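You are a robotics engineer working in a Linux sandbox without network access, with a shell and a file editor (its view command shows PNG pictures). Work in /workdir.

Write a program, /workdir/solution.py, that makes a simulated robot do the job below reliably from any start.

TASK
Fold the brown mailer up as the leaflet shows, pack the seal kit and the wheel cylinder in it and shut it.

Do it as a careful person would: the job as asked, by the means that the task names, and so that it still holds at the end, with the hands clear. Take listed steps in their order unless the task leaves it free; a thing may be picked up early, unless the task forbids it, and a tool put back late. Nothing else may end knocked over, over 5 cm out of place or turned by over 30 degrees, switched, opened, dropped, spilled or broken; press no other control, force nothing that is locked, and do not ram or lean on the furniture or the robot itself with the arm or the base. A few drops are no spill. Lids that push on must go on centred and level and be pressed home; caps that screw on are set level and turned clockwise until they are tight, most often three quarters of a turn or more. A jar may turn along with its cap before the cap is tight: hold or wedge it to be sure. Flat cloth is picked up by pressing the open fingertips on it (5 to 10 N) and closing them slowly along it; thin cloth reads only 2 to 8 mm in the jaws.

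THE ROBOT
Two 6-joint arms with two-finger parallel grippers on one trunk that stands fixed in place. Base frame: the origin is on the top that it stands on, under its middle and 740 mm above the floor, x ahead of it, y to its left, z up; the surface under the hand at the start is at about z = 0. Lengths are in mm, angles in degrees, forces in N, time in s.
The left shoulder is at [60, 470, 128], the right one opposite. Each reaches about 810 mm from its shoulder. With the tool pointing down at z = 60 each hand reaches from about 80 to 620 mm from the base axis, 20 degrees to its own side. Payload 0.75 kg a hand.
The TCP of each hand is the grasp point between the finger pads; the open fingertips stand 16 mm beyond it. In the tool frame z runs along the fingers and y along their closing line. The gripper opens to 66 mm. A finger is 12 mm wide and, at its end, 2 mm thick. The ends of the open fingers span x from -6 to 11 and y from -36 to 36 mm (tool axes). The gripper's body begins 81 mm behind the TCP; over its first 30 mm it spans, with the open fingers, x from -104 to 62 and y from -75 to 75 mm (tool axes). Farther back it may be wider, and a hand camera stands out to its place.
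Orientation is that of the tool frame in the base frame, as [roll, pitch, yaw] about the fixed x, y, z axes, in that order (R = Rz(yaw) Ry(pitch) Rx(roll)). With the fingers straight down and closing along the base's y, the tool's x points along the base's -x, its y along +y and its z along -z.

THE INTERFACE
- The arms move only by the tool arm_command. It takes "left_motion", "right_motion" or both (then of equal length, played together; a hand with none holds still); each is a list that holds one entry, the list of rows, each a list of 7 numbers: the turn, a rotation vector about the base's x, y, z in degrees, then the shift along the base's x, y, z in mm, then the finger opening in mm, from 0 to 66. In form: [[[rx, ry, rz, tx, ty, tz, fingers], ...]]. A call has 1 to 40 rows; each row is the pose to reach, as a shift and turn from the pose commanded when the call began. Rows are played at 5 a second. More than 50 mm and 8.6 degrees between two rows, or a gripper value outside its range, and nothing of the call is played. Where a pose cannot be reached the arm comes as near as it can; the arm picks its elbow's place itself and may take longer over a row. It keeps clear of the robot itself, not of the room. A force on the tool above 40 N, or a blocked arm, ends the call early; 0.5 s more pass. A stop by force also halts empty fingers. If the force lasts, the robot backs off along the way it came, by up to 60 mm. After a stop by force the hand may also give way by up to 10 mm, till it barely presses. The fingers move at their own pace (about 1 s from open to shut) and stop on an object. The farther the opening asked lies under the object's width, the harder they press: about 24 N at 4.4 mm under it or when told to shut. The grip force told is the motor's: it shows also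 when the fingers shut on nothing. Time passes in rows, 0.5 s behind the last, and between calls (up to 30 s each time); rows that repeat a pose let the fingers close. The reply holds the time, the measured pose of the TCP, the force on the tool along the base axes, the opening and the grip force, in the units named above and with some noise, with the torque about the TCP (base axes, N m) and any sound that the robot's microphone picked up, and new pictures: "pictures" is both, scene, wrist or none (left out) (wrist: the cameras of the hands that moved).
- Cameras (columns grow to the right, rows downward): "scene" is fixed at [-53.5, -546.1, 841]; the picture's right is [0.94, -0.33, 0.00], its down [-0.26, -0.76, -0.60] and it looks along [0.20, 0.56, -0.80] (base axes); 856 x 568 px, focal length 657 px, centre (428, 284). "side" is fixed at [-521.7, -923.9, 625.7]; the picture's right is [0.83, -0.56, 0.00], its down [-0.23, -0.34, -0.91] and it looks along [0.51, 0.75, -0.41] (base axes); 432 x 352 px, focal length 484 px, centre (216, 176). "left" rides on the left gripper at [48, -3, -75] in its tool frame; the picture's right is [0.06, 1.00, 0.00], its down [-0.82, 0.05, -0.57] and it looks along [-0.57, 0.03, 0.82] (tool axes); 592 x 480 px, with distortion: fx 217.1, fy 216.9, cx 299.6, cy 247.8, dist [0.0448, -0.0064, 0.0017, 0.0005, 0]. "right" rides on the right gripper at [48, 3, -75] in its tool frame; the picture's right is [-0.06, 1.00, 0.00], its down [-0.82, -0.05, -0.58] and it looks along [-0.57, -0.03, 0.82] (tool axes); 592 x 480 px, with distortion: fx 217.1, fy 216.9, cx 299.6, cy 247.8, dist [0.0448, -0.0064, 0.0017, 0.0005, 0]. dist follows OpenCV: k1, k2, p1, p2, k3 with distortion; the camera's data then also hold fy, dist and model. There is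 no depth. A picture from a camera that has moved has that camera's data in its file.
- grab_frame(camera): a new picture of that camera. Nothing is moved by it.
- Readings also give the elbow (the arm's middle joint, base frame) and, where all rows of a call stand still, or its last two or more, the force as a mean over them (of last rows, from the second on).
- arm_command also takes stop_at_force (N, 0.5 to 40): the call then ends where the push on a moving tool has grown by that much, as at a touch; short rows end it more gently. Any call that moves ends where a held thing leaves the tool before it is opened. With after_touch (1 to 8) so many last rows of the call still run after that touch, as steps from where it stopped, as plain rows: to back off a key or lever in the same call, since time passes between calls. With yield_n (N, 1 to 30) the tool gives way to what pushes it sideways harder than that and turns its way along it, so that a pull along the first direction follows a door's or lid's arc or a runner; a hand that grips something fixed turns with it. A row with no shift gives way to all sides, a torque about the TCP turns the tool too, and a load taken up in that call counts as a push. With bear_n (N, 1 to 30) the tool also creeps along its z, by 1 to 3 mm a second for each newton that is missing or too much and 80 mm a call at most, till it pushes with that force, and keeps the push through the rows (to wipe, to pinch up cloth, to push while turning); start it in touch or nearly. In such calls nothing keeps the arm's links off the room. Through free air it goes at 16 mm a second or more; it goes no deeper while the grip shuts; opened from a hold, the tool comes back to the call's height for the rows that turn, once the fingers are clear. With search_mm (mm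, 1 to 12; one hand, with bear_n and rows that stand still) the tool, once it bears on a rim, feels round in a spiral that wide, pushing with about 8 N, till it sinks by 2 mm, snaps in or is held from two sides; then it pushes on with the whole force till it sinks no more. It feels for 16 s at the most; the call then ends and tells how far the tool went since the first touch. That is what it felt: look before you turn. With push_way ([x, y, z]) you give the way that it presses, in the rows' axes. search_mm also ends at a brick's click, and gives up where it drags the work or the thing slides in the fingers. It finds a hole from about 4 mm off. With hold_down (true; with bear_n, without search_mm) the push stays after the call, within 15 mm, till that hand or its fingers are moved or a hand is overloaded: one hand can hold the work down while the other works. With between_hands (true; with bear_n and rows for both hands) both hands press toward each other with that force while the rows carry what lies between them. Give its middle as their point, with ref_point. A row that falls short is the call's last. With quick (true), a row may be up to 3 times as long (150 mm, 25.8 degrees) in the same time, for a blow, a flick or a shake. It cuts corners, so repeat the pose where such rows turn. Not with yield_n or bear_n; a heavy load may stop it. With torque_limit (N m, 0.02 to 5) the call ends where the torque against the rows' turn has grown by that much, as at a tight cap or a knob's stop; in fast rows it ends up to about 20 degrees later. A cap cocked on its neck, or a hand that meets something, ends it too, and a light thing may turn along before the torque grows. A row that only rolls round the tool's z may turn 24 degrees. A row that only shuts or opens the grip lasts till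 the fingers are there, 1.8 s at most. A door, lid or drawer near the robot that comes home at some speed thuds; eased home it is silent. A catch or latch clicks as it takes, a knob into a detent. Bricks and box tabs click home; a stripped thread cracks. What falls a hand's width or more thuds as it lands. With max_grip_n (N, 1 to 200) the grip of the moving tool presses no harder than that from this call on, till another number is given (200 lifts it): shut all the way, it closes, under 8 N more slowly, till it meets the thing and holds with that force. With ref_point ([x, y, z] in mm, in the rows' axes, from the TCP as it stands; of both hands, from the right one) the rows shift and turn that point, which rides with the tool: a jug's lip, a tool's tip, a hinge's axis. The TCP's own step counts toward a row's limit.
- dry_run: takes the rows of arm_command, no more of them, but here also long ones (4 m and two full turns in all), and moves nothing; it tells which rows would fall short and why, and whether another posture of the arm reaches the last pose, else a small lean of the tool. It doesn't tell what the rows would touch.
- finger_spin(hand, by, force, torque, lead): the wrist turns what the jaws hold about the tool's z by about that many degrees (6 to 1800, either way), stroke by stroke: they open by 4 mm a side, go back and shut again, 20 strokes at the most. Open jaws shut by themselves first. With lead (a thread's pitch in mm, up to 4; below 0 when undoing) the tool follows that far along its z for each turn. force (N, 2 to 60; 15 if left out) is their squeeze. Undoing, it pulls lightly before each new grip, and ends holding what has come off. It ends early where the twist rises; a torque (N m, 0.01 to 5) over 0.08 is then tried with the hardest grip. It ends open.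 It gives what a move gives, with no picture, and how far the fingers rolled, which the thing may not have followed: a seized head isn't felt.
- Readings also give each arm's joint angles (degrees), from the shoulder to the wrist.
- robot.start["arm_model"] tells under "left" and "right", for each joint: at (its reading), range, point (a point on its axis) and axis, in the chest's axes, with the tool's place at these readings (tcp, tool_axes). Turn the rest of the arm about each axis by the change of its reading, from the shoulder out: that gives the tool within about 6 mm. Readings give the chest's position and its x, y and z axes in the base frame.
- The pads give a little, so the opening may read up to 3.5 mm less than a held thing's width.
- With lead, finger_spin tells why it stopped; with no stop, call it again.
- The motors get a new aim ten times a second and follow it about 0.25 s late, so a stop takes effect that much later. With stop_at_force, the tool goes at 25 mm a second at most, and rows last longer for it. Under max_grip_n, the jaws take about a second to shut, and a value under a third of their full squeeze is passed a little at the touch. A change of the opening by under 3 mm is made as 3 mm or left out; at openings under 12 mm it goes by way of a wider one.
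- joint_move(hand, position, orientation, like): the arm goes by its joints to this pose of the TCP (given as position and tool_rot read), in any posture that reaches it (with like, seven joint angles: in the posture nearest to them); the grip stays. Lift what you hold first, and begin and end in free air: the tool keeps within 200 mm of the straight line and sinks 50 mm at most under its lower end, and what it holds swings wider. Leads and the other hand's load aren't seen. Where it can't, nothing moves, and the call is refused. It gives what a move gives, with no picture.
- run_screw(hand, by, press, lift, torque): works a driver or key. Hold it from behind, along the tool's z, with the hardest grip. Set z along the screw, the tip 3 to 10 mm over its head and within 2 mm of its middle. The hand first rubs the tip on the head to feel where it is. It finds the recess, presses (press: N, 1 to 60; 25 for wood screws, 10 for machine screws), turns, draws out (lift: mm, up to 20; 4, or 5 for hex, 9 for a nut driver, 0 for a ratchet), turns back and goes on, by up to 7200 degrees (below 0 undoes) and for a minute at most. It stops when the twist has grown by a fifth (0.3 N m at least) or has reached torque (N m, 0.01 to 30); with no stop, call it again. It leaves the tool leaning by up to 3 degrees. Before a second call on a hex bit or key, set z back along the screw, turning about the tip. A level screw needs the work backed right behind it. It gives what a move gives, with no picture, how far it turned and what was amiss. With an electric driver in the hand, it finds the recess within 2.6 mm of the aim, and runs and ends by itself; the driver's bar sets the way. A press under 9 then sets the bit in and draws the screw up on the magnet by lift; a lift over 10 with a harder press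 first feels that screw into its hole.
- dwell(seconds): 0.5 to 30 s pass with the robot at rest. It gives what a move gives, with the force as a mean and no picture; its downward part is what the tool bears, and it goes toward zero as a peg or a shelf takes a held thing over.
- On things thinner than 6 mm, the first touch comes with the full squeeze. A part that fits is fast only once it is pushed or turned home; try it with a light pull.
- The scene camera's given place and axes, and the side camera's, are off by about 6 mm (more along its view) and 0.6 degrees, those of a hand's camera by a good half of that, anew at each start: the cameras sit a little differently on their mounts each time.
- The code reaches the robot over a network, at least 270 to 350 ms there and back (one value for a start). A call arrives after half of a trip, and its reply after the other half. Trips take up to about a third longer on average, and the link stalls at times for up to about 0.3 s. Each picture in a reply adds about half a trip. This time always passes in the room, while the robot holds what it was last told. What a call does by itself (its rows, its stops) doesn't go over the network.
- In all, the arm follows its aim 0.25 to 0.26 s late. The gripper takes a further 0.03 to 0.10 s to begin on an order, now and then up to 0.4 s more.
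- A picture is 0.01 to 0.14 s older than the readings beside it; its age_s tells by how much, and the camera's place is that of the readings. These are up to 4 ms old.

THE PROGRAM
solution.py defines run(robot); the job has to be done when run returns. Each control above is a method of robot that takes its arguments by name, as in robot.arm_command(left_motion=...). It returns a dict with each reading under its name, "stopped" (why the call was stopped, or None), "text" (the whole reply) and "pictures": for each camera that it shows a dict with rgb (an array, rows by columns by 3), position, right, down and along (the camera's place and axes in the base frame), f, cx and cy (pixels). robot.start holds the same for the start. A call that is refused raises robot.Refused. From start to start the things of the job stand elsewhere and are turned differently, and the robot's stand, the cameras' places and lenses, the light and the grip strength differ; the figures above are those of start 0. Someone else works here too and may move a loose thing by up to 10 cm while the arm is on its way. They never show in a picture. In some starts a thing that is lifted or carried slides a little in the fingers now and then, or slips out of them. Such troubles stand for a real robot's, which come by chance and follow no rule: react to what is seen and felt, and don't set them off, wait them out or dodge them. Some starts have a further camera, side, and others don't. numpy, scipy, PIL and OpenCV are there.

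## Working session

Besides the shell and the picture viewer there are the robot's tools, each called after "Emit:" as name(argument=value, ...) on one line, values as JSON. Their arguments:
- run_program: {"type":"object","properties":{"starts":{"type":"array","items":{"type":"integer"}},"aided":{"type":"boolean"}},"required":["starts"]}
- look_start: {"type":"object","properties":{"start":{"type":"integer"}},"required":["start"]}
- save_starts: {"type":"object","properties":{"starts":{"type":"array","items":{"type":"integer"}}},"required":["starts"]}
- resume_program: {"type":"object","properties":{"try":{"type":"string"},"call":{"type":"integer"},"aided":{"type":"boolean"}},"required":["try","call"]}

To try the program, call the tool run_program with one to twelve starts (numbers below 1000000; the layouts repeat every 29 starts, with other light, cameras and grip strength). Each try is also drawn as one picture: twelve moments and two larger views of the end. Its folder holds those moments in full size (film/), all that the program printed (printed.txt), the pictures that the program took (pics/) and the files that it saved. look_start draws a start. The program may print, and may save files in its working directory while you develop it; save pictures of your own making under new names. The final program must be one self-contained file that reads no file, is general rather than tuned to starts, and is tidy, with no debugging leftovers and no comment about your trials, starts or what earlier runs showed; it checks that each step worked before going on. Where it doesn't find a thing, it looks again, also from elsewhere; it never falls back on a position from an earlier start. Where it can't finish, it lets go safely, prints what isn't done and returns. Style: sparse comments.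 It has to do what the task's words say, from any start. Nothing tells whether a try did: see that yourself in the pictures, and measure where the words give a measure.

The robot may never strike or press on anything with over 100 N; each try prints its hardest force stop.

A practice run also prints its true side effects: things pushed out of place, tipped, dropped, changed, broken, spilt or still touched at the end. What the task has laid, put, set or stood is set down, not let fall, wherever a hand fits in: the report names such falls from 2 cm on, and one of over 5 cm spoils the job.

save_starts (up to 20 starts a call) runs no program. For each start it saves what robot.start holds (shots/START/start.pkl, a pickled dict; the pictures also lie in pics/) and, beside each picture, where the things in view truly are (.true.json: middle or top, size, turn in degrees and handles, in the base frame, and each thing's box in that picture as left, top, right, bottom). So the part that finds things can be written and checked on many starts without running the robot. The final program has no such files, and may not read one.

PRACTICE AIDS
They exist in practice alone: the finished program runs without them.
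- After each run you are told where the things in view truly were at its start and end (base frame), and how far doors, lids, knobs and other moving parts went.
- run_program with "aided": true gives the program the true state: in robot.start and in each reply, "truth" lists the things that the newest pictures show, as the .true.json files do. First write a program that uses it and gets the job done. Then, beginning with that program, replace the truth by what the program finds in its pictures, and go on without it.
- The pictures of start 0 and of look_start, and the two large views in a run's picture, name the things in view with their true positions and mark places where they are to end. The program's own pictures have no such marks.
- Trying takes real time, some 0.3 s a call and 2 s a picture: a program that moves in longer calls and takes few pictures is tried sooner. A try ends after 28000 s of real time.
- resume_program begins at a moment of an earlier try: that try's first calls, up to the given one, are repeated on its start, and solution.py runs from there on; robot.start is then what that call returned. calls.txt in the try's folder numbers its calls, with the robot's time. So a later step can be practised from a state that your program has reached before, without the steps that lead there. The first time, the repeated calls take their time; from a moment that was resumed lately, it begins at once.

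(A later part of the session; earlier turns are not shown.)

Emit:
run_program(starts=[16,17,19,20,23,25,26,27,28,30,31,32], aided=true)

```text
start 16: the program ran to its end; ended at 1271 s after 804 calls; force stops 1, the hardest at 40 N; side effects: none; picture: runs/090_start16/film.png
truly, at the start (base frame, mm): brown mailer middle [91.0, 209.0, 2.0], turned -119.0 degrees; seal kit middle [25.0, -247.0, 20.0], turned 81.0 degrees; brown mailer inside top [94.0, 208.0, 3.0], turned -119.0 degrees; wheel cylinder middle [119.0, -262.0, 25.0], turned 81.0 degrees; brown mailer tuck flap middle [305.0, 90.0, 2.0], turned to -0.0 degrees (shut 90.0, open 0.0); brown mailer right lid wing middle [187.0, 40.0, 2.0], turned to 0.0 degrees (shut 90.0, open 0.0); brown mailer lid middle [236.0, 128.0, 2.0], turned to -0.0 degrees (shut 90.0, open 0.0); brown mailer left lid wing middle [285.0, 216.0, 2.0], turned to 0.0 degrees (shut 90.0, open 0.0); brown mailer right back ear middle [110.0, 75.0, 2.0], turned to 0.0 degrees (shut 90.0, open 0.0); box leaflet middle [556.0, 160.0, 133.0], turned -108.0 degrees; brown mailer left back ear middle [215.0, 263.0, 2.0], turned to 0.0 degrees (shut 90.0, open 0.0); brown mailer back wall middle [164.0, 168.0, 2.0], turned to -0.0 degrees (shut 90.0, open 0.0); brown mailer left inner wall middle [184.0, 377.0, 2.0], turned to -0.0 degrees (shut 90.0, open 0.0); brown mailer left wall top middle [167.0, 346.0, 2.0], turned to -0.0 degrees (shut 90.0, open 0.0); brown mailer left outer wall middle [150.0, 315.0, 2.0], turned to -0.0 degrees (shut 90.0, open 0.0); brown mailer right outer wall middle [32.0, 104.0, 2.0], turned to -0.0 degrees (shut 90.0, open 0.0)
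truly, at the end (base frame, mm): brown mailer middle [278.0, 63.0, 2.0], turned -90.0 degrees; seal kit middle [279.0, 42.0, 11.0], turned -179.0 degrees; brown mailer inside top [282.0, 63.0, 3.0], turned -90.0 degrees; wheel cylinder middle [279.0, 105.0, 16.0], turned -178.0 degrees; brown mailer left wall top middle [277.0, 148.0, 67.0], turned to 81.7 degrees (shut 90.0, open 0.0); brown mailer lid middle [278.0, 63.0, 64.0], turned to 91.5 degrees (shut 90.0, open 0.0); brown mailer left lid wing middle [279.0, 138.0, 40.0], turned to 93.8 degrees (shut 90.0, open 0.0); brown mailer left front ear middle [248.0, 148.0, 33.0], turned to 89.5 degrees (shut 90.0, open 0.0); brown mailer left inner wall middle [277.0, 144.0, 36.0], turned to 97.6 degrees (shut 90.0, open 0.0); brown mailer left outer wall middle [277.0, 151.0, 34.0], turned to 89.6 degrees (shut 90.0, open 0.0); brown mailer front wall middle [226.0, 62.0, 34.0], turned to 89.2 degrees (shut 90.0, open 0.0); brown mailer tuck flap middle [229.0, 62.0, 33.0], turned to 88.1 degrees (shut 90.0, open 0.0); brown mailer right wall top middle [278.0, -23.0, 67.0], turned to 81.5 degrees (shut 90.0, open 0.0); brown mailer left back ear middle [306.0, 148.0, 32.0], turned to 89.5 degrees (shut 90.0, open 0.0); blue shorts middle [346.0, -374.0, 33.0], its own corners (two of the hem, then the upper outer ends) [[337.0, -426.0, 1.0], [454.0, -421.0, 1.0], [468.0, -313.0, 3.0], [319.0, -286.0, 3.0]], the middle of its top edge [424.0, -357.0, 1.0], 18% lying open; brown mailer right outer wall middle [278.0, -26.0, 34.0], turned to 89.6 degrees (shut 90.0, open 0.0)
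truly, parts that move: brown mailer tuck flap turns from 90 (shut) to 0 (open) degrees: -0 at the start, -0 to 132.9 on the way, 88.1 at the end; brown mailer right lid wing turns from 90 (shut) to 0 (open) degrees: 0 at the start, -11.8 to 172 on the way, 94.3 at the end; brown mailer lid turns from 90 (shut) to 0 (open) degrees: -0 at the start, -32.7 to 91.5 on the way, 91.5 at the end; brown mailer left lid wing turns from 90 (shut) to 0 (open) degrees: 0 at the start, -0.9 to 172 on the way, 93.8 at the end; brown mailer right back ear turns from 90 (shut) to 0 (open) degrees: 0 at the start, -77.2 to 162.5 on the way, 89.5 at the end; brown mailer left back ear turns from 90 (shut) to 0 (open) degrees: 0 at the start, -77.2 to 165 on the way, 89.5 at the end; brown mailer back wall turns from 90 (shut) to 0 (open) degrees: -0 at the start, -0.1 to 163.1 on the way, 91.2 at the end; brown mailer left inner wall turns from 90 (shut) to 0 (open) degrees: -0 at the start, -0.8 to 110 on the way, 97.6 at the end

start 17: the program ran to its end; ended at 1359 s after 872 calls; force stops 2, the hardest at 52 N; side effects: pb cylinder was dropped, not set down; wheel cylinder was let fall 7 cm into its place; picture: runs/090_start17/film.png
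truly, at the start (base frame, mm): brown mailer middle [148.0, 127.0, 2.0], turned -95.0 degrees; seal kit middle [137.0, -206.0, 20.0], turned -97.0 degrees; brown mailer inside top [152.0, 127.0, 3.0], turned -95.0 degrees; wheel cylinder middle [42.0, -194.0, 25.0], turned -97.0 degrees; brown mailer lid middle [314.0, 112.0, 2.0], turned to -0.0 degrees (shut 90.0, open 0.0); brown mailer left lid wing middle [323.0, 212.0, 2.0], turned to 0.0 degrees (shut 90.0, open 0.0); brown mailer back wall middle [232.0, 119.0, 2.0], turned to -0.0 degrees (shut 90.0, open 0.0); brown mailer tuck flap middle [392.0, 104.0, 2.0], turned to -0.0 degrees (shut 90.0, open 0.0); brown mailer left back ear middle [241.0, 227.0, 2.0], turned to 0.0 degrees (shut 90.0, open 0.0); brown mailer right lid wing middle [304.0, 11.0, 2.0], turned to 0.0 degrees (shut 90.0, open 0.0); brown mailer right back ear middle [220.0, 12.0, 2.0], turned to 0.0 degrees (shut 90.0, open 0.0); brown mailer left outer wall middle [160.0, 248.0, 2.0], turned to -0.0 degrees (shut 90.0, open 0.0); box leaflet middle [578.0, 113.0, 133.0], turned -86.0 degrees; brown mailer left wall top middle [163.0, 283.0, 2.0], turned to -0.0 degrees (shut 90.0, open 0.0); brown mailer right inner wall middle [130.0, -64.0, 2.0], turned to -0.0 degrees (shut 90.0, open 0.0); brown mailer right wall top middle [133.0, -29.0, 2.0], turned to -0.0 degrees (shut 90.0, open 0.0)
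truly, at the end (base frame, mm): brown mailer middle [299.0, -7.0, 2.0], turned -84.0 degrees; seal kit middle [303.0, -24.0, 11.0], turned 5.0 degrees; brown mailer inside top [303.0, -6.0, 3.0], turned -84.0 degrees; wheel cylinder middle [300.0, 46.0, 16.0], turned 3.0 degrees; brown mailer right wall top middle [308.0, -92.0, 67.0], turned to 81.8 degrees (shut 90.0, open 0.0); brown mailer lid middle [302.0, -7.0, 71.0], turned to 85.5 degrees (shut 90.0, open 0.0); brown mailer right lid wing middle [308.0, -82.0, 47.0], turned to 93.9 degrees (shut 90.0, open 0.0); brown mailer left wall top middle [290.0, 78.0, 67.0], turned to 81.2 degrees (shut 90.0, open 0.0); brown mailer right front ear middle [279.0, -95.0, 33.0], turned to 89.5 degrees (shut 90.0, open 0.0); brown mailer tuck flap middle [252.0, -12.0, 47.0], turned to 93.5 degrees (shut 90.0, open 0.0); brown mailer right inner wall middle [308.0, -88.0, 36.0], turned to 97.5 degrees (shut 90.0, open 0.0); brown mailer right outer wall middle [309.0, -95.0, 34.0], turned to 89.6 degrees (shut 90.0, open 0.0); brown mailer front wall middle [248.0, -12.0, 34.0], turned to 89.4 degrees (shut 90.0, open 0.0); brown mailer right back ear middle [337.0, -88.0, 33.0], turned to 89.5 degrees (shut 90.0, open 0.0); brown mailer left lid wing middle [292.0, 69.0, 47.0], turned to 92.7 degrees (shut 90.0, open 0.0); brown mailer left outer wall middle [289.0, 81.0, 34.0], turned to 89.6 degrees (shut 90.0, open 0.0)
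truly, parts that move: brown mailer lid turns from 90 (shut) to 0 (open) degrees: -0 at the start, -30.3 to 87 on the way, 85.5 at the end; brown mailer left lid wing turns from 90 (shut) to 0 (open) degrees: 0 at the start, -1.4 to 172 on the way, 92.7 at the end; brown mailer back wall turns from 90 (shut) to 0 (open) degrees: -0 at the start, -0.1 to 163 on the way, 89.3 at the end; brown mailer tuck flap turns from 90 (shut) to 0 (open) degrees: -0 at the start, -0 to 130.3 on the way, 93.5 at the end; brown mailer left back ear turns from 90 (shut) to 0 (open) degrees: 0 at the start, -76.7 to 162.8 on the way, 89.5 at the end; brown mailer right lid wing turns from 90 (shut) to 0 (open) degrees: 0 at the start, -12.6 to 172 on the way, 93.9 at the end; brown mailer right back ear turns from 90 (shut) to 0 (open) degrees: 0 at the start, -76.7 to 161.3 on the way, 89.5 at the end; brown mailer left outer wall turns from 90 (shut) to 0 (open) degrees: -0 at the start, -0.1 to 90.4 on the way, 89.6 at the end
The wheel cylinder slipped from the fingers, and lies in the tray.
FAILED close

start 19: the program ran to its end; ended at 1228 s after 777 calls; force stops 0; side effects: none; picture: runs/090_start19/film.png
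truly, at the start (base frame, mm): brown mailer middle [83.0, 188.0, 2.0], turned -64.0 degrees; seal kit middle [93.0, -268.0, 20.0], turned -177.0 degrees; brown mailer inside top [86.0, 189.0, 3.0], turned -64.0 degrees; wheel cylinder middle [88.0, -172.0, 25.0], turned -177.0 degrees; box leaflet middle [588.0, 57.0, 133.0], turned -87.0 degrees; brown mailer right inner wall middle [168.0, 16.0, 2.0], turned to -0.0 degrees (shut 90.0, open 0.0); brown mailer right lid wing middle [276.0, 172.0, 2.0], turned to 0.0 degrees (shut 90.0, open 0.0); brown mailer right back ear middle [205.0, 128.0, 2.0], turned to 0.0 degrees (shut 90.0, open 0.0); brown mailer right wall top middle [153.0, 47.0, 2.0], turned to -0.0 degrees (shut 90.0, open 0.0); brown mailer lid middle [232.0, 262.0, 2.0], turned to -0.0 degrees (shut 90.0, open 0.0); brown mailer tuck flap middle [302.0, 297.0, 2.0], turned to -0.0 degrees (shut 90.0, open 0.0); brown mailer right outer wall middle [137.0, 79.0, 2.0], turned to -0.0 degrees (shut 90.0, open 0.0); brown mailer back wall middle [158.0, 225.0, 2.0], turned to -0.0 degrees (shut 90.0, open 0.0); brown mailer left lid wing middle [186.0, 352.0, 2.0], turned to 0.0 degrees (shut 90.0, open 0.0); brown mailer right front ear middle [57.0, 55.0, 2.0], turned to -0.0 degrees (shut 90.0, open 0.0); brown mailer left back ear middle [109.0, 321.0, 2.0], turned to 0.0 degrees (shut 90.0, open 0.0)
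truly, at the end (base frame, mm): brown mailer middle [268.0, 52.0, 2.0], turned -92.0 degrees; seal kit middle [270.0, 33.0, 11.0], turned -2.0 degrees; brown mailer inside top [272.0, 52.0, 3.0], turned -92.0 degrees; wheel cylinder middle [275.0, 86.0, 16.0], turned -9.0 degrees; brown mailer left wall top middle [272.0, 137.0, 67.0], turned to 81.5 degrees (shut 90.0, open 0.0); brown mailer lid middle [269.0, 52.0, 64.0], turned to 91.5 degrees (shut 90.0, open 0.0); brown mailer left lid wing middle [273.0, 127.0, 40.0], turned to 94.0 degrees (shut 90.0, open 0.0); brown mailer left inner wall middle [271.0, 133.0, 36.0], turned to 97.7 degrees (shut 90.0, open 0.0); brown mailer left front ear middle [242.0, 138.0, 33.0], turned to 89.5 degrees (shut 90.0, open 0.0); goods board middle [90.0, -223.0, 6.0], turned -177.0 degrees; brown mailer left outer wall middle [272.0, 141.0, 34.0], turned to 89.6 degrees (shut 90.0, open 0.0); brown mailer right wall top middle [265.0, -33.0, 67.0], turned to 81.0 degrees (shut 90.0, open 0.0); brown mailer front wall middle [217.0, 54.0, 34.0], turned to 89.2 degrees (shut 90.0, open 0.0); brown mailer tuck flap middle [220.0, 54.0, 33.0], turned to 88.1 degrees (shut 90.0, open 0.0); brown mailer left back ear middle [300.0, 136.0, 32.0], turned to 89.5 degrees (shut 90.0, open 0.0); blue shorts middle [345.0, -374.0, 33.0], its own corners (two of the hem, then the upper outer ends) [[337.0, -426.0, 1.0], [454.0, -421.0, 1.0], [468.0, -313.0, 3.0], [319.0, -286.0, 3.0]], the middle of its top edge [424.0, -358.0, 1.0], 18% lying open
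truly, parts that move: brown mailer right inner wall turns from 90 (shut) to 0 (open) degrees: -0 at the start, -0 to 109.7 on the way, 98.3 at the end; brown mailer right lid wing turns from 90 (shut) to 0 (open) degrees: 0 at the start, -11 to 172 on the way, 94 at the end; brown mailer right back ear turns from 90 (shut) to 0 (open) degrees: 0 at the start, -76.9 to 163.8 on the way, 89.5 at the end; brown mailer right wall top turns from 90 (shut) to 0 (open) degrees: -0 at the start, -1 to 97.2 on the way, 81 at the end; brown mailer lid turns from 90 (shut) to 0 (open) degrees: -0 at the start, -30.7 to 91.5 on the way, 91.5 at the end; brown mailer tuck flap turns from 90 (shut) to 0 (open) degrees: -0 at the start, -0 to 133.7 on the way, 88.1 at the end; brown mailer right outer wall turns from 90 (shut) to 0 (open) degrees: -0 at the start, -0.1 to 90.4 on the way, 89.6 at the end; brown mailer back wall turns from 90 (shut) to 0 (open) degrees: -0 at the start, -0 to 163 on the way, 91.2 at the end

start 20: the program ran to its end; ended at 1427 s after 873 calls; force stops 0; side effects: none; picture: runs/090_start20/film.png
truly, at the start (base frame, mm): brown mailer middle [141.0, 150.0, 2.0], turned -98.0 degrees; seal kit middle [92.0, -315.0, 20.0], turned 158.0 degrees; brown mailer inside top [145.0, 150.0, 3.0], turned -98.0 degrees; wheel cylinder middle [127.0, -225.0, 25.0], turned 158.0 degrees; brown mailer right lid wing middle [292.0, 29.0, 2.0], turned to 0.0 degrees (shut 90.0, open 0.0); brown mailer tuck flap middle [384.0, 118.0, 2.0], turned to -0.0 degrees (shut 90.0, open 0.0); brown mailer lid middle [306.0, 129.0, 2.0], turned to -0.0 degrees (shut 90.0, open 0.0); box leaflet middle [582.0, 63.0, 133.0], turned -82.0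 degrees; brown mailer right back ear middle [209.0, 33.0, 2.0], turned to 0.0 degrees (shut 90.0, open 0.0); brown mailer back wall middle [224.0, 139.0, 2.0], turned to -0.0 degrees (shut 90.0, open 0.0); brown mailer left lid wing middle [319.0, 229.0, 2.0], turned to 0.0 degrees (shut 90.0, open 0.0); blue shorts middle [345.0, -424.0, 33.0], its own corners (two of the hem, then the upper outer ends) [[337.0, -476.0, 1.0], [454.0, -471.0, 1.0], [468.0, -363.0, 3.0], [319.0, -336.0, 3.0]], the middle of its top edge [424.0, -408.0, 1.0], 18% lying open; brown mailer left back ear middle [237.0, 246.0, 2.0], turned to 0.0 degrees (shut 90.0, open 0.0); brown mailer right outer wall middle [125.0, 31.0, 2.0], turned to -0.0 degrees (shut 90.0, open 0.0); brown mailer right wall top middle [120.0, -5.0, 2.0], turned to -0.0 degrees (shut 90.0, open 0.0); brown mailer right inner wall middle [116.0, -40.0, 2.0], turned to -0.0 degrees (shut 90.0, open 0.0)
truly, at the end (base frame, mm): brown mailer middle [270.0, 67.0, 2.0], turned -91.0 degrees; seal kit middle [269.0, 47.0, 11.0], turned 179.0 degrees; brown mailer inside top [274.0, 67.0, 3.0], turned -91.0 degrees; wheel cylinder middle [273.0, 113.0, 16.0], turned 179.0 degrees; brown mailer left wall top middle [270.0, 152.0, 67.0], turned to 83.7 degrees (shut 90.0, open 0.0); brown mailer lid middle [270.0, 67.0, 64.0], turned to 91.5 degrees (shut 90.0, open 0.0); goods board middle [108.0, -273.0, 6.0], turned 158.0 degrees; brown mailer left lid wing middle [272.0, 142.0, 41.0], turned to 94.5 degrees (shut 90.0, open 0.0); brown mailer left front ear middle [241.0, 153.0, 33.0], turned to 89.5 degrees (shut 90.0, open 0.0); brown mailer left inner wall middle [270.0, 149.0, 36.0], turned to 95.6 degrees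 (shut 90.0, open 0.0); brown mailer left outer wall middle [270.0, 156.0, 34.0], turned to 89.6 degrees (shut 90.0, open 0.0); brown mailer front wall middle [218.0, 68.0, 34.0], turned to 89.2 degrees (shut 90.0, open 0.0); brown mailer tuck flap middle [221.0, 68.0, 33.0], turned to 88.1 degrees (shut 90.0, open 0.0); brown mailer right wall top middle [269.0, -18.0, 67.0], turned to 84.8 degrees (shut 90.0, open 0.0); brown mailer left back ear middle [299.0, 152.0, 32.0], turned to 89.5 degrees (shut 90.0, open 0.0); brown mailer back wall middle [320.0, 67.0, 34.0], turned to 91.2 degrees (shut 90.0, open 0.0)
truly, parts that move: brown mailer right lid wing turns from 90 (shut) to 0 (open) degrees: 0 at the start, -11.4 to 172 on the way, 94.3 at the end; brown mailer tuck flap turns from 90 (shut) to 0 (open) degrees: -0 at the start, -0 to 131 on the way, 88.1 at the end; brown mailer lid turns from 90 (shut) to 0 (open) degrees: -0 at the start, -33.3 to 91.5 on the way, 91.5 at the end; brown mailer right back ear turns from 90 (shut) to 0 (open) degrees: 0 at the start, -77.5 to 165.1 on the way, 89.5 at the end; brown mailer back wall turns from 90 (shut) to 0 (open) degrees: -0 at the start, -0.1 to 163.1 on the way, 91.2 at the end; brown mailer left lid wing turns from 90 (shut) to 0 (open) degrees: 0 at the start, -1.3 to 172 on the way, 94.5 at the end; brown mailer left back ear turns from 90 (shut) to 0 (open) degrees: 0 at the start, -77.5 to 165.5 on the way, 89.5 at the end; brown mailer right outer wall turns from 90 (shut) to 0 (open) degrees: -0 at the start, -0.1 to 90.4 on the way, 89.6 at the end

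start 23: the program ran to its end; ended at 1284 s after 790 calls; force stops 2, the hardest at 40 N; side effects: none; picture: runs/090_start23/film.png
truly, at the start (base frame, mm): brown mailer middle [163.0, 149.0, 2.0], turned -122.0 degrees; seal kit middle [128.0, -182.0, 20.0], turned 1.0 degrees; brown mailer inside top [166.0, 147.0, 3.0], turned -122.0 degrees; wheel cylinder middle [129.0, -278.0, 25.0], turned 1.0 degrees; brown mailer left lid wing middle [357.0, 148.0, 2.0], turned to 0.0 degrees (shut 90.0, open 0.0); brown mailer lid middle [304.0, 62.0, 2.0], turned to -0.0 degrees (shut 90.0, open 0.0); brown mailer left back ear middle [289.0, 197.0, 2.0], turned to 0.0 degrees (shut 90.0, open 0.0); brown mailer back wall middle [234.0, 105.0, 2.0], turned to -0.0 degrees (shut 90.0, open 0.0); brown mailer tuck flap middle [371.0, 21.0, 2.0], turned to -0.0 degrees (shut 90.0, open 0.0); brown mailer right lid wing middle [251.0, -24.0, 2.0], turned to 0.0 degrees (shut 90.0, open 0.0); brown mailer left outer wall middle [226.0, 252.0, 2.0], turned to -0.0 degrees (shut 90.0, open 0.0); brown mailer left wall top middle [245.0, 283.0, 2.0], turned to -0.0 degrees (shut 90.0, open 0.0); brown mailer right back ear middle [177.0, 14.0, 2.0], turned to 0.0 degrees (shut 90.0, open 0.0); box leaflet middle [596.0, 55.0, 133.0], turned -82.0 degrees; brown mailer left inner wall middle [263.0, 312.0, 2.0], turned to -0.0 degrees (shut 90.0, open 0.0); blue shorts middle [346.0, -374.0, 33.0], its own corners (two of the hem, then the upper outer ends) [[337.0, -426.0, 1.0], [454.0, -421.0, 1.0], [468.0, -313.0, 3.0], [319.0, -286.0, 3.0]], the middle of its top edge [424.0, -357.0, 1.0], 18% lying open
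truly, at the end (base frame, mm): brown mailer middle [276.0, 56.0, 2.0], turned -91.0 degrees; seal kit middle [278.0, 36.0, 11.0], turned 180.0 degrees; brown mailer inside top [280.0, 55.0, 3.0], turned -91.0 degrees; wheel cylinder middle [280.0, 100.0, 16.0], turned 178.0 degrees; brown mailer left wall top middle [278.0, 141.0, 67.0], turned to 81.1 degrees (shut 90.0, open 0.0); goods board middle [129.0, -227.0, 6.0], turned 1.0 degrees; brown mailer lid middle [276.0, 56.0, 64.0], turned to 91.5 degrees (shut 90.0, open 0.0); brown mailer left lid wing middle [280.0, 131.0, 41.0], turned to 94.3 degrees (shut 90.0, open 0.0); brown mailer left front ear middle [249.0, 141.0, 33.0], turned to 89.5 degrees (shut 90.0, open 0.0); brown mailer left inner wall middle [278.0, 137.0, 36.0], turned to 98.2 degrees (shut 90.0, open 0.0); brown mailer left outer wall middle [278.0, 144.0, 34.0], turned to 89.6 degrees (shut 90.0, open 0.0); brown mailer front wall middle [224.0, 57.0, 34.0], turned to 89.2 degrees (shut 90.0, open 0.0); brown mailer tuck flap middle [227.0, 57.0, 33.0], turned to 88.1 degrees (shut 90.0, open 0.0); brown mailer right wall top middle [274.0, -30.0, 67.0], turned to 81.8 degrees (shut 90.0, open 0.0); brown mailer left back ear middle [306.0, 140.0, 32.0], turned to 89.5 degrees (shut 90.0, open 0.0); brown mailer back wall middle [327.0, 54.0, 34.0], turned to 91.2 degrees (shut 90.0, open 0.0)
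truly, parts that move: brown mailer left lid wing turns from 90 (shut) to 0 (open) degrees: 0 at the start, -1.2 to 172 on the way, 94.3 at the end; brown mailer lid turns from 90 (shut) to 0 (open) degrees: -0 at the start, -30.8 to 91.5 on the way, 91.5 at the end; brown mailer left back ear turns from 90 (shut) to 0 (open) degrees: 0 at the start, -77 to 163.6 on the way, 89.5 at the end; brown mailer back wall turns from 90 (shut) to 0 (open) degrees: -0 at the start, -0.2 to 163 on the way, 91.2 at the end; brown mailer tuck flap turns from 90 (shut) to 0 (open) degrees: -0 at the start, -0 to 131.2 on the way, 88.1 at the end; brown mailer right lid wing turns from 90 (shut) to 0 (open) degrees: 0 at the start, -13.2 to 172 on the way, 94.3 at the end; brown mailer left outer wall turns from 90 (shut) to 0 (open) degrees: -0 at the start, -0.1 to 90.4 on the way, 89.6 at the end; brown mailer left wall top turns from 90 (shut) to 0 (open) degrees: -0 at the start, -0.1 to 98.3 on the way, 81.1 at the end

start 25: the program ran to its end; ended at 180 s after 102 calls; force stops 2, the hardest at 42 N; side effects: none; picture: runs/090_start25/film.png
truly, at the start (base frame, mm): brown mailer middle [61.0, 181.0, 2.0], turned -123.0 degrees; seal kit middle [60.0, -222.0, 20.0], turned 35.0 degrees; brown mailer inside top [65.0, 178.0, 3.0], turned -123.0 degrees; wheel cylinder middle [115.0, -301.0, 25.0], turned 35.0 degrees; brown mailer left lid wing middle [256.0, 174.0, 2.0], turned to 0.0 degrees (shut 90.0, open 0.0); box leaflet middle [581.0, 62.0, 133.0], turned -79.0 degrees; brown mailer tuck flap middle [266.0, 46.0, 2.0], turned to -0.0 degrees (shut 90.0, open 0.0); brown mailer left back ear middle [190.0, 225.0, 2.0], turned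 to 0.0 degrees (shut 90.0, open 0.0); brown mailer lid middle [201.0, 89.0, 2.0], turned to -0.0 degrees (shut 90.0, open 0.0); brown mailer right lid wing middle [145.0, 5.0, 2.0], turned to 0.0 degrees (shut 90.0, open 0.0); brown mailer back wall middle [132.0, 134.0, 2.0], turned to -0.0 degrees (shut 90.0, open 0.0); brown mailer left inner wall middle [167.0, 341.0, 2.0], turned to -0.0 degrees (shut 90.0, open 0.0); brown mailer left wall top middle [148.0, 312.0, 2.0], turned to -0.0 degrees (shut 90.0, open 0.0); brown mailer left outer wall middle [128.0, 282.0, 2.0], turned to -0.0 degrees (shut 90.0, open 0.0); blue shorts middle [346.0, -374.0, 33.0], its own corners (two of the hem, then the upper outer ends) [[337.0, -426.0, 1.0], [454.0, -421.0, 1.0], [468.0, -313.0, 3.0], [319.0, -286.0, 3.0]], the middle of its top edge [424.0, -357.0, 1.0], 18% lying open; goods board middle [86.0, -259.0, 6.0], turned 35.0 degrees
truly, at the end (base frame, mm): brown mailer middle [283.0, -47.0, 18.0], turned -107.0 degrees; seal kit middle [60.0, -223.0, 20.0], turned 35.0 degrees; brown mailer inside top [286.0, -48.0, 20.0], turned -107.0 degrees; wheel cylinder middle [115.0, -301.0, 25.0], turned 35.0 degrees; brown mailer back wall middle [362.0, -71.0, 33.0], turned to 3.0 degrees (shut 90.0, open 0.0); brown mailer right back ear middle [328.0, -173.0, 37.0], turned to 10.9 degrees (shut 90.0, open 0.0); brown mailer lid middle [438.0, -95.0, 53.0], turned to 2.9 degrees (shut 90.0, open 0.0); brown mailer right lid wing middle [408.0, -191.0, 53.0], turned to 0.2 degrees (shut 90.0, open 0.0); brown mailer right outer wall middle [247.0, -162.0, 16.0], turned to -4.7 degrees (shut 90.0, open 0.0); brown mailer tuck flap middle [510.0, -118.0, 74.0], turned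 to 1.8 degrees (shut 90.0, open 0.0); brown mailer left back ear middle [392.0, 32.0, 33.0], turned to 0.4 degrees (shut 90.0, open 0.0); brown mailer left lid wing middle [468.0, 1.0, 53.0], turned to 0.4 degrees (shut 90.0, open 0.0); brown mailer right wall top middle [237.0, -197.0, 13.0], turned to 0.6 degrees (shut 90.0, open 0.0); brown mailer front wall middle [204.0, -22.0, 6.0], turned to 1.5 degrees (shut 90.0, open 0.0); brown mailer left outer wall middle [319.0, 69.0, 18.0], turned to -0.6 degrees (shut 90.0, open 0.0); brown mailer right front ear middle [173.0, -125.0, 6.0], turned to 1.0 degrees (shut 90.0, open 0.0)
truly, parts that move: brown mailer left lid wing turns from 90 (shut) to 0 (open) degrees: 0 at the start, 0 to 0.5 on the way, 0.4 at the end; brown mailer tuck flap turns from 90 (shut) to 0 (open) degrees: -0 at the start, -0 to 1.8 on the way, 1.8 at the end; brown mailer left back ear turns from 90 (shut) to 0 (open) degrees: 0 at the start, 0 to 0.5 on the way, 0.4 at the end; brown mailer lid turns from 90 (shut) to 0 (open) degrees: -0 at the start, -0.6 to 2.9 on the way, 2.9 at the end; brown mailer right lid wing turns from 90 (shut) to 0 (open) degrees: 0 at the start, 0 to 0.3 on the way, 0.2 at the end; brown mailer back wall turns from 90 (shut) to 0 (open) degrees: -0 at the start, -7.9 to 3 on the way, 3 at the end; brown mailer left inner wall turns from 90 (shut) to 0 (open) degrees: -0 at the start, -1 to -0 on the way, -1 at the end; brown mailer left wall top turns from 90 (shut) to 0 (open) degrees: -0 at the start, -1.2 to -0 on the way, -1.2 at the end
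FAILED turn1

start 26: the program ran to its end; ended at 1243 s after 763 calls; force stops 0; side effects: none; picture: runs/090_start26/film.png
truly, at the start (base frame, mm): brown mailer middle [103.0, 206.0, 2.0], turned -65.0 degrees; seal kit middle [39.0, -245.0, 20.0], turned 174.0 degrees; brown mailer inside top [107.0, 208.0, 3.0], turned -65.0 degrees; wheel cylinder middle [49.0, -150.0, 25.0], turned 174.0 degrees; blue shorts middle [345.0, -374.0, 33.0], its own corners (two of the hem, then the upper outer ends) [[337.0, -426.0, 1.0], [454.0, -421.0, 1.0], [468.0, -313.0, 3.0], [319.0, -286.0, 3.0]], the middle of its top edge [424.0, -358.0, 1.0], 18% lying open; brown mailer left lid wing middle [211.0, 368.0, 2.0], turned to 0.0 degrees (shut 90.0, open 0.0); brown mailer tuck flap middle [325.0, 310.0, 2.0], turned to -0.0 degrees (shut 90.0, open 0.0); brown mailer lid middle [254.0, 277.0, 2.0], turned to -0.0 degrees (shut 90.0, open 0.0); brown mailer left back ear middle [132.0, 339.0, 2.0], turned to 0.0 degrees (shut 90.0, open 0.0); brown mailer back wall middle [179.0, 242.0, 2.0], turned to -0.0 degrees (shut 90.0, open 0.0); brown mailer right lid wing middle [296.0, 185.0, 2.0], turned to 0.0 degrees (shut 90.0, open 0.0); brown mailer right back ear middle [223.0, 144.0, 2.0], turned to 0.0 degrees (shut 90.0, open 0.0); brown mailer left outer wall middle [52.0, 316.0, 2.0], turned to -0.0 degrees (shut 90.0, open 0.0); brown mailer left wall top middle [37.0, 348.0, 2.0], turned to -0.0 degrees (shut 90.0, open 0.0); brown mailer left inner wall middle [22.0, 380.0, 2.0], turned to -0.0 degrees (shut 90.0, open 0.0); brown mailer right outer wall middle [154.0, 96.0, 2.0], turned to -0.0 degrees (shut 90.0, open 0.0)
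truly, at the end (base frame, mm): brown mailer middle [273.0, 63.0, 2.0], turned -91.0 degrees; seal kit middle [276.0, 43.0, 11.0], turned 180.0 degrees; brown mailer inside top [277.0, 63.0, 3.0], turned -91.0 degrees; wheel cylinder middle [274.0, 110.0, 16.0], turned 178.0 degrees; brown mailer left wall top middle [275.0, 148.0, 67.0], turned to 81.8 degrees (shut 90.0, open 0.0); brown mailer lid middle [274.0, 63.0, 64.0], turned to 91.5 degrees (shut 90.0, open 0.0); brown mailer left lid wing middle [276.0, 138.0, 41.0], turned to 94.7 degrees (shut 90.0, open 0.0); brown mailer left inner wall middle [274.0, 144.0, 36.0], turned to 97.5 degrees (shut 90.0, open 0.0); brown mailer left front ear middle [245.0, 148.0, 33.0], turned to 89.5 degrees (shut 90.0, open 0.0); brown mailer front wall middle [222.0, 64.0, 34.0], turned to 89.2 degrees (shut 90.0, open 0.0); brown mailer tuck flap middle [225.0, 64.0, 33.0], turned to 88.1 degrees (shut 90.0, open 0.0); brown mailer left outer wall middle [275.0, 152.0, 34.0], turned to 89.6 degrees (shut 90.0, open 0.0); brown mailer right wall top middle [272.0, -22.0, 67.0], turned to 82.0 degrees (shut 90.0, open 0.0); brown mailer left back ear middle [303.0, 148.0, 32.0], turned to 89.5 degrees (shut 90.0, open 0.0); blue shorts middle [345.0, -374.0, 33.0], its own corners (two of the hem, then the upper outer ends) [[337.0, -426.0, 1.0], [454.0, -421.0, 1.0], [468.0, -313.0, 3.0], [319.0, -286.0, 3.0]], the middle of its top edge [424.0, -358.0, 1.0], 18% lying open; brown mailer right outer wall middle [272.0, -26.0, 34.0], turned to 89.6 degrees (shut 90.0, open 0.0)
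truly, parts that move: brown mailer left lid wing turns from 90 (shut) to 0 (open) degrees: 0 at the start, -1 to 172 on the way, 94.7 at the end; brown mailer tuck flap turns from 90 (shut) to 0 (open) degrees: -0 at the start, -0 to 128.8 on the way, 88.1 at the end; brown mailer lid turns from 90 (shut) to 0 (open) degrees: -0 at the start, -30.1 to 91.5 on the way, 91.5 at the end; brown mailer left back ear turns from 90 (shut) to 0 (open) degrees: 0 at the start, -77.4 to 161.8 on the way, 89.5 at the end; brown mailer back wall turns from 90 (shut) to 0 (open) degrees: -0 at the start, -0.1 to 163.1 on the way, 91.2 at the end; brown mailer right lid wing turns from 90 (shut) to 0 (open) degrees: 0 at the start, -11.1 to 172 on the way, 94.9 at the end; brown mailer right back ear turns from 90 (shut) to 0 (open) degrees: 0 at the start, -77.4 to 163.4 on the way, 89.5 at the end; brown mailer left outer wall turns from 90 (shut) to 0 (open) degrees: -0 at the start, -0.1 to 90.4 on the way, 89.6 at the end

start 27: the program ran to its end; ended at 1292 s after 789 calls; force stops 1, the hardest at 40 N; side effects: none; picture: runs/090_start27/film.png
truly, at the start (base frame, mm): brown mailer middle [97.0, 204.0, 2.0], turned -127.0 degrees; seal kit middle [144.0, -224.0, 20.0], turned -104.0 degrees; brown mailer inside top [101.0, 201.0, 3.0], turned -127.0 degrees; wheel cylinder middle [51.0, -201.0, 25.0], turned -104.0 degrees; brown mailer tuck flap middle [293.0, 56.0, 2.0], turned to -0.0 degrees (shut 90.0, open 0.0); brown mailer right lid wing middle [169.0, 23.0, 2.0], turned to 0.0 degrees (shut 90.0, open 0.0); brown mailer lid middle [230.0, 103.0, 2.0], turned to -0.0 degrees (shut 90.0, open 0.0); brown mailer right back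 ear middle [98.0, 68.0, 2.0], turned to 0.0 degrees (shut 90.0, open 0.0); brown mailer left lid wing middle [291.0, 184.0, 2.0], turned to 0.0 degrees (shut 90.0, open 0.0); brown mailer back wall middle [164.0, 153.0, 2.0], turned to -0.0 degrees (shut 90.0, open 0.0); brown mailer left inner wall middle [213.0, 357.0, 2.0], turned to -0.0 degrees (shut 90.0, open 0.0); goods board middle [101.0, -213.0, 6.0], turned -104.0 degrees; box leaflet middle [553.0, 147.0, 133.0], turned -72.0 degrees; brown mailer left wall top middle [192.0, 329.0, 2.0], turned to -0.0 degrees (shut 90.0, open 0.0); brown mailer left back ear middle [228.0, 240.0, 2.0], turned to 0.0 degrees (shut 90.0, open 0.0); brown mailer right outer wall middle [24.0, 107.0, 2.0], turned to -0.0 degrees (shut 90.0, open 0.0)
truly, at the end (base frame, mm): brown mailer middle [265.0, 56.0, 2.0], turned -92.0 degrees; seal kit middle [269.0, 37.0, 11.0], turned -2.0 degrees; brown mailer inside top [269.0, 56.0, 3.0], turned -92.0 degrees; wheel cylinder middle [265.0, 90.0, 16.0], turned -8.0 degrees; brown mailer left wall top middle [268.0, 142.0, 67.0], turned to 82.1 degrees (shut 90.0, open 0.0); brown mailer lid middle [266.0, 56.0, 64.0], turned to 91.5 degrees (shut 90.0, open 0.0); brown mailer left lid wing middle [269.0, 131.0, 41.0], turned to 94.7 degrees (shut 90.0, open 0.0); goods board middle [101.0, -213.0, 6.0], turned -104.0 degrees; brown mailer left inner wall middle [268.0, 138.0, 36.0], turned to 97.2 degrees (shut 90.0, open 0.0); brown mailer left front ear middle [239.0, 142.0, 33.0], turned to 89.5 degrees (shut 90.0, open 0.0); brown mailer left outer wall middle [268.0, 145.0, 34.0], turned to 89.6 degrees (shut 90.0, open 0.0); brown mailer front wall middle [213.0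, 58.0, 34.0], turned to 89.2 degrees (shut 90.0, open 0.0); brown mailer tuck flap middle [216.0, 58.0, 33.0], turned to 88.1 degrees (shut 90.0, open 0.0); brown mailer right wall top middle [263.0, -29.0, 67.0], turned to 81.4 degrees (shut 90.0, open 0.0); brown mailer left back ear middle [296.0, 141.0, 32.0], turned to 89.5 degrees (shut 90.0, open 0.0); brown mailer back wall middle [316.0, 55.0, 34.0], turned to 91.2 degrees (shut 90.0, open 0.0)
truly, parts that move: brown mailer tuck flap turns from 90 (shut) to 0 (open) degrees: -0 at the start, -0 to 130.9 on the way, 88.1 at the end; brown mailer right lid wing turns from 90 (shut) to 0 (open) degrees: 0 at the start, -12.3 to 172 on the way, 94.6 at the end; brown mailer lid turns from 90 (shut) to 0 (open) degrees: -0 at the start, -32.5 to 91.5 on the way, 91.5 at the end; brown mailer right back ear turns from 90 (shut) to 0 (open) degrees: 0 at the start, -76.5 to 164.2 on the way, 89.5 at the end; brown mailer left lid wing turns from 90 (shut) to 0 (open) degrees: 0 at the start, -1.3 to 172 on the way, 94.7 at the end; brown mailer back wall turns from 90 (shut) to 0 (open) degrees: -0 at the start, -0.2 to 162.9 on the way, 91.2 at the end; brown mailer left inner wall turns from 90 (shut) to 0 (open) degrees: -0 at the start, -0 to 110 on the way, 97.2 at the end; brown mailer left wall top turns from 90 (shut) to 0 (open) degrees: -0 at the start, -0.4 to 99.4 on the way, 82.1 at the end

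start 28: the program ran to its end; ended at 1233 s after 783 calls; force stops 0; side effects: none; picture: runs/090_start28/film.png
truly, at the start (base frame, mm): brown mailer middle [108.0, 179.0, 2.0], turned -87.0 degrees; seal kit middle [126.0, -186.0, 20.0], turned -17.0 degrees; brown mailer inside top [112.0, 179.0, 3.0], turned -87.0 degrees; wheel cylinder middle [98.0, -277.0, 25.0], turned -17.0 degrees; brown mailer right lid wing middle [280.0, 88.0, 2.0], turned to 0.0 degrees (shut 90.0, open 0.0); brown mailer lid middle [274.0, 189.0, 2.0], turned to -0.0 degrees (shut 90.0, open 0.0); brown mailer tuck flap middle [352.0, 194.0, 2.0], turned to -0.0 degrees (shut 90.0, open 0.0); blue shorts middle [346.0, -374.0, 33.0], its own corners (two of the hem, then the upper outer ends) [[337.0, -426.0, 1.0], [454.0, -421.0, 1.0], [468.0, -313.0, 3.0], [319.0, -286.0, 3.0]], the middle of its top edge [424.0, -357.0, 1.0], 18% lying open; brown mailer right back ear middle [197.0, 77.0, 2.0], turned to 0.0 degrees (shut 90.0, open 0.0); brown mailer back wall middle [192.0, 184.0, 2.0], turned to -0.0 degrees (shut 90.0, open 0.0); brown mailer right inner wall middle [120.0, -13.0, 2.0], turned to -0.0 degrees (shut 90.0, open 0.0); box leaflet middle [540.0, 102.0, 133.0], turned -105.0 degrees; brown mailer left lid wing middle [268.0, 290.0, 2.0], turned to 0.0 degrees (shut 90.0, open 0.0); goods board middle [113.0, -229.0, 6.0], turned -17.0 degrees; brown mailer right wall top middle [117.0, 22.0, 2.0], turned to -0.0 degrees (shut 90.0, open 0.0); brown mailer left back ear middle [184.0, 291.0, 2.0], turned to 0.0 degrees (shut 90.0, open 0.0)
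truly, at the end (base frame, mm): brown mailer middle [277.0, 75.0, 2.0], turned -88.0 degrees; seal kit middle [278.0, 56.0, 11.0], turned 2.0 degrees; brown mailer inside top [281.0, 75.0, 3.0], turned -88.0 degrees; wheel cylinder middle [282.0, 110.0, 16.0], turned -2.0 degrees; brown mailer left wall top middle [274.0, 160.0, 67.0], turned to 82.4 degrees (shut 90.0, open 0.0); brown mailer lid middle [278.0, 75.0, 64.0], turned to 91.5 degrees (shut 90.0, open 0.0); goods board middle [113.0, -228.0, 6.0], turned -17.0 degrees; brown mailer left lid wing middle [276.0, 150.0, 40.0], turned to 94.2 degrees (shut 90.0, open 0.0); brown mailer left front ear middle [245.0, 159.0, 33.0], turned to 89.5 degrees (shut 90.0, open 0.0); brown mailer left inner wall middle [274.0, 156.0, 36.0], turned to 96.9 degrees (shut 90.0, open 0.0); brown mailer left outer wall middle [274.0, 163.0, 34.0], turned to 89.6 degrees (shut 90.0, open 0.0); brown mailer front wall middle [225.0, 73.0, 34.0], turned to 89.2 degrees (shut 90.0, open 0.0); brown mailer tuck flap middle [228.0, 73.0, 33.0], turned to 88.1 degrees (shut 90.0, open 0.0); brown mailer right wall top middle [280.0, -10.0, 67.0], turned to 81.5 degrees (shut 90.0, open 0.0); brown mailer left back ear middle [303.0, 161.0, 32.0], turned to 89.5 degrees (shut 90.0, open 0.0); brown mailer right outer wall middle [280.0, -14.0, 34.0], turned to 89.6 degrees (shut 90.0, open 0.0)
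truly, parts that move: brown mailer right lid wing turns from 90 (shut) to 0 (open) degrees: 0 at the start, -10.6 to 172 on the way, 94 at the end; brown mailer lid turns from 90 (shut) to 0 (open) degrees: -0 at the start, -32.5 to 91.5 on the way, 91.5 at the end; brown mailer tuck flap turns from 90 (shut) to 0 (open) degrees: -0 at the start, -0 to 132.5 on the way, 88.1 at the end; brown mailer right back ear turns from 90 (shut) to 0 (open) degrees: 0 at the start, -74.2 to 162.9 on the way, 89.5 at the end; brown mailer back wall turns from 90 (shut) to 0 (open) degrees: -0 at the start, -0.1 to 162.5 on the way, 91.2 at the end; brown mailer right inner wall turns from 90 (shut) to 0 (open) degrees: -0 at the start, -0 to 109.3 on the way, 97.8 at the end; brown mailer left lid wing turns from 90 (shut) to 0 (open) degrees: 0 at the start, -1.2 to 172 on the way, 94.2 at the end; brown mailer right wall top turns from 90 (shut) to 0 (open) degrees: -0 at the start, -0.3 to 99.2 on the way, 81.5 at the end

start 30: the program ran to its end; ended at 1217 s after 771 calls; force stops 0; side effects: none; picture: runs/090_start30/film.png
truly, at the start (base frame, mm): brown mailer middle [83.0, 192.0, 2.0], turned -51.0 degrees; seal kit middle [81.0, -169.0, 20.0], turned 28.0 degrees; wheel cylinder middle [125.0, -255.0, 25.0], turned 28.0 degrees; brown mailer tuck flap middle [274.0, 346.0, 2.0], turned to -0.0 degrees (shut 90.0, open 0.0); brown mailer lid middle [213.0, 296.0, 2.0], turned to -0.0 degrees (shut 90.0, open 0.0); box leaflet middle [535.0, 75.0, 133.0], turned -100.0 degrees; brown mailer right lid wing middle [276.0, 218.0, 2.0], turned to 0.0 degrees (shut 90.0, open 0.0); brown mailer right inner wall middle [203.0, 43.0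, 2.0], turned to -0.0 degrees (shut 90.0, open 0.0); brown mailer left lid wing middle [149.0, 375.0, 2.0], turned to 0.0 degrees (shut 90.0, open 0.0); brown mailer back wall middle [149.0, 245.0, 2.0], turned to -0.0 degrees (shut 90.0, open 0.0); brown mailer right wall top middle [181.0, 70.0, 2.0], turned to -0.0 degrees (shut 90.0, open 0.0); brown mailer right back ear middle [215.0, 160.0, 2.0], turned to 0.0 degrees (shut 90.0, open 0.0); brown mailer right outer wall middle [159.0, 98.0, 2.0], turned to -0.0 degrees (shut 90.0, open 0.0); brown mailer left back ear middle [80.0, 328.0, 2.0], turned to 0.0 degrees (shut 90.0, open 0.0); goods board middle [102.0, -209.0, 6.0], turned 28.0 degrees; brown mailer right front ear middle [86.0, 57.0, 2.0], turned to -0.0 degrees (shut 90.0, open 0.0)
truly, at the end (base frame, mm): brown mailer middle [268.0, 68.0, 2.0], turned -92.0 degrees; seal kit middle [269.0, 50.0, 11.0], turned 178.0 degrees; brown mailer inside top [272.0, 68.0, 3.0], turned -92.0 degrees; wheel cylinder middle [271.0, 115.0, 16.0], turned 176.0 degrees; brown mailer left wall top middle [271.0, 153.0, 67.0], turned to 81.5 degrees (shut 90.0, open 0.0); brown mailer lid middle [268.0, 68.0, 64.0], turned to 91.5 degrees (shut 90.0, open 0.0); goods board middle [102.0, -209.0, 6.0], turned 28.0 degrees; brown mailer left lid wing middle [273.0, 143.0, 40.0], turned to 93.7 degrees (shut 90.0, open 0.0); brown mailer left inner wall middle [271.0, 149.0, 36.0], turned to 97.8 degrees (shut 90.0, open 0.0); brown mailer left front ear middle [242.0, 154.0, 33.0], turned to 89.5 degrees (shut 90.0, open 0.0); brown mailer left outer wall middle [271.0, 156.0, 34.0], turned to 89.6 degrees (shut 90.0, open 0.0); brown mailer front wall middle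 [216.0, 70.0, 34.0], turned to 89.2 degrees (shut 90.0, open 0.0); brown mailer tuck flap middle [219.0, 70.0, 33.0], turned to 88.1 degrees (shut 90.0, open 0.0); brown mailer right wall top middle [264.0, -17.0, 67.0], turned to 82.0 degrees (shut 90.0, open 0.0); brown mailer left back ear middle [299.0, 152.0, 32.0], turned to 89.5 degrees (shut 90.0, open 0.0); brown mailer back wall middle [318.0, 66.0, 34.0], turned to 91.2 degrees (shut 90.0, open 0.0)
truly, parts that move: brown mailer tuck flap turns from 90 (shut) to 0 (open) degrees: -0 at the start, -0 to 131.6 on the way, 88.1 at the end; brown mailer lid turns from 90 (shut) to 0 (open) degrees: -0 at the start, -31.1 to 91.5 on the way, 91.5 at the end; brown mailer right lid wing turns from 90 (shut) to 0 (open) degrees: 0 at the start, -12 to 172 on the way, 94 at the end; brown mailer right inner wall turns from 90 (shut) to 0 (open) degrees: -0 at the start, -0 to 110.2 on the way, 97.3 at the end; brown mailer left lid wing turns from 90 (shut) to 0 (open) degrees: 0 at the start, -1.3 to 172 on the way, 93.7 at the end; brown mailer back wall turns from 90 (shut) to 0 (open) degrees: -0 at the start, -0.1 to 162.9 on the way, 91.2 at the end; brown mailer right wall top turns from 90 (shut) to 0 (open) degrees: -0 at the start, -0.1 to 98.8 on the way, 82 at the end; brown mailer right back ear turns from 90 (shut) to 0 (open) degrees: 0 at the start, -76.5 to 161.4 on the way, 89.5 at the end

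start 31: the program ran to its end; ended at 1338 s after 798 calls; force stops 1, the hardest at 40 N; side effects: none; picture: runs/090_start31/film.png
truly, at the start (base frame, mm): brown mailer middle [77.0, 198.0, 2.0], turned -110.0 degrees; seal kit middle [109.0, -222.0, 20.0], turned -90.0 degrees; brown mailer inside top [80.0, 197.0, 3.0], turned -110.0 degrees; wheel cylinder middle [13.0, -222.0, 25.0], turned -90.0 degrees; brown mailer right lid wing middle [199.0, 47.0, 2.0], turned to 0.0 degrees (shut 90.0, open 0.0); brown mailer tuck flap middle [307.0, 115.0, 2.0], turned to -0.0 degrees (shut 90.0, open 0.0); brown mailer lid middle [233.0, 142.0, 2.0], turned to -0.0 degrees (shut 90.0, open 0.0); box leaflet middle [489.0, 133.0, 133.0], turned -90.0 degrees; brown mailer right back ear middle [118.0, 69.0, 2.0], turned to 0.0 degrees (shut 90.0, open 0.0); brown mailer back wall middle [156.0, 170.0, 2.0], turned to -0.0 degrees (shut 90.0, open 0.0); brown mailer left lid wing middle [267.0, 237.0, 2.0], turned to 0.0 degrees (shut 90.0, open 0.0); brown mailer right outer wall middle [36.0, 85.0, 2.0], turned to -0.0 degrees (shut 90.0, open 0.0); brown mailer left back ear middle [191.0, 271.0, 2.0], turned to 0.0 degrees (shut 90.0, open 0.0); brown mailer left inner wall middle [142.0, 379.0, 2.0], turned to -0.0 degrees (shut 90.0, open 0.0); brown mailer left wall top middle [130.0, 346.0, 2.0], turned to -0.0 degrees (shut 90.0, open 0.0); goods board middle [64.0, -222.0, 6.0], turned -90.0 degrees
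truly, at the end (base frame, mm): brown mailer middle [273.0, 65.0, 2.0], turned -92.0 degrees; seal kit middle [276.0, 43.0, 11.0], turned -1.0 degrees; brown mailer inside top [277.0, 65.0, 3.0], turned -92.0 degrees; wheel cylinder middle [275.0, 97.0, 16.0], turned -3.0 degrees; brown mailer left wall top middle [276.0, 150.0, 67.0], turned to 81.3 degrees (shut 90.0, open 0.0); brown mailer lid middle [274.0, 65.0, 64.0], turned to 91.4 degrees (shut 90.0, open 0.0); brown mailer left lid wing middle [277.0, 140.0, 41.0], turned to 94.2 degrees (shut 90.0, open 0.0); brown mailer left inner wall middle [276.0, 146.0, 36.0], turned to 98.0 degrees (shut 90.0, open 0.0); brown mailer left front ear middle [247.0, 151.0, 33.0], turned to 89.5 degrees (shut 90.0, open 0.0); brown mailer left outer wall middle [276.0, 153.0, 34.0], turned to 89.6 degrees (shut 90.0, open 0.0); blue shorts middle [295.0, -374.0, 33.0], its own corners (two of the hem, then the upper outer ends) [[287.0, -426.0, 1.0], [404.0, -421.0, 1.0], [418.0, -313.0, 3.0], [269.0, -286.0, 3.0]], the middle of its top edge [374.0, -358.0, 1.0], 18% lying open; brown mailer front wall middle [221.0, 66.0, 34.0], turned to 89.2 degrees (shut 90.0, open 0.0); brown mailer tuck flap middle [224.0, 66.0, 33.0], turned to 88.2 degrees (shut 90.0, open 0.0); brown mailer right wall top middle [271.0, -21.0, 67.0], turned to 81.8 degrees (shut 90.0, open 0.0); brown mailer left back ear middle [304.0, 149.0, 32.0], turned to 89.5 degrees (shut 90.0, open 0.0); brown mailer back wall middle [324.0, 63.0, 34.0], turned to 91.2 degrees (shut 90.0, open 0.0)
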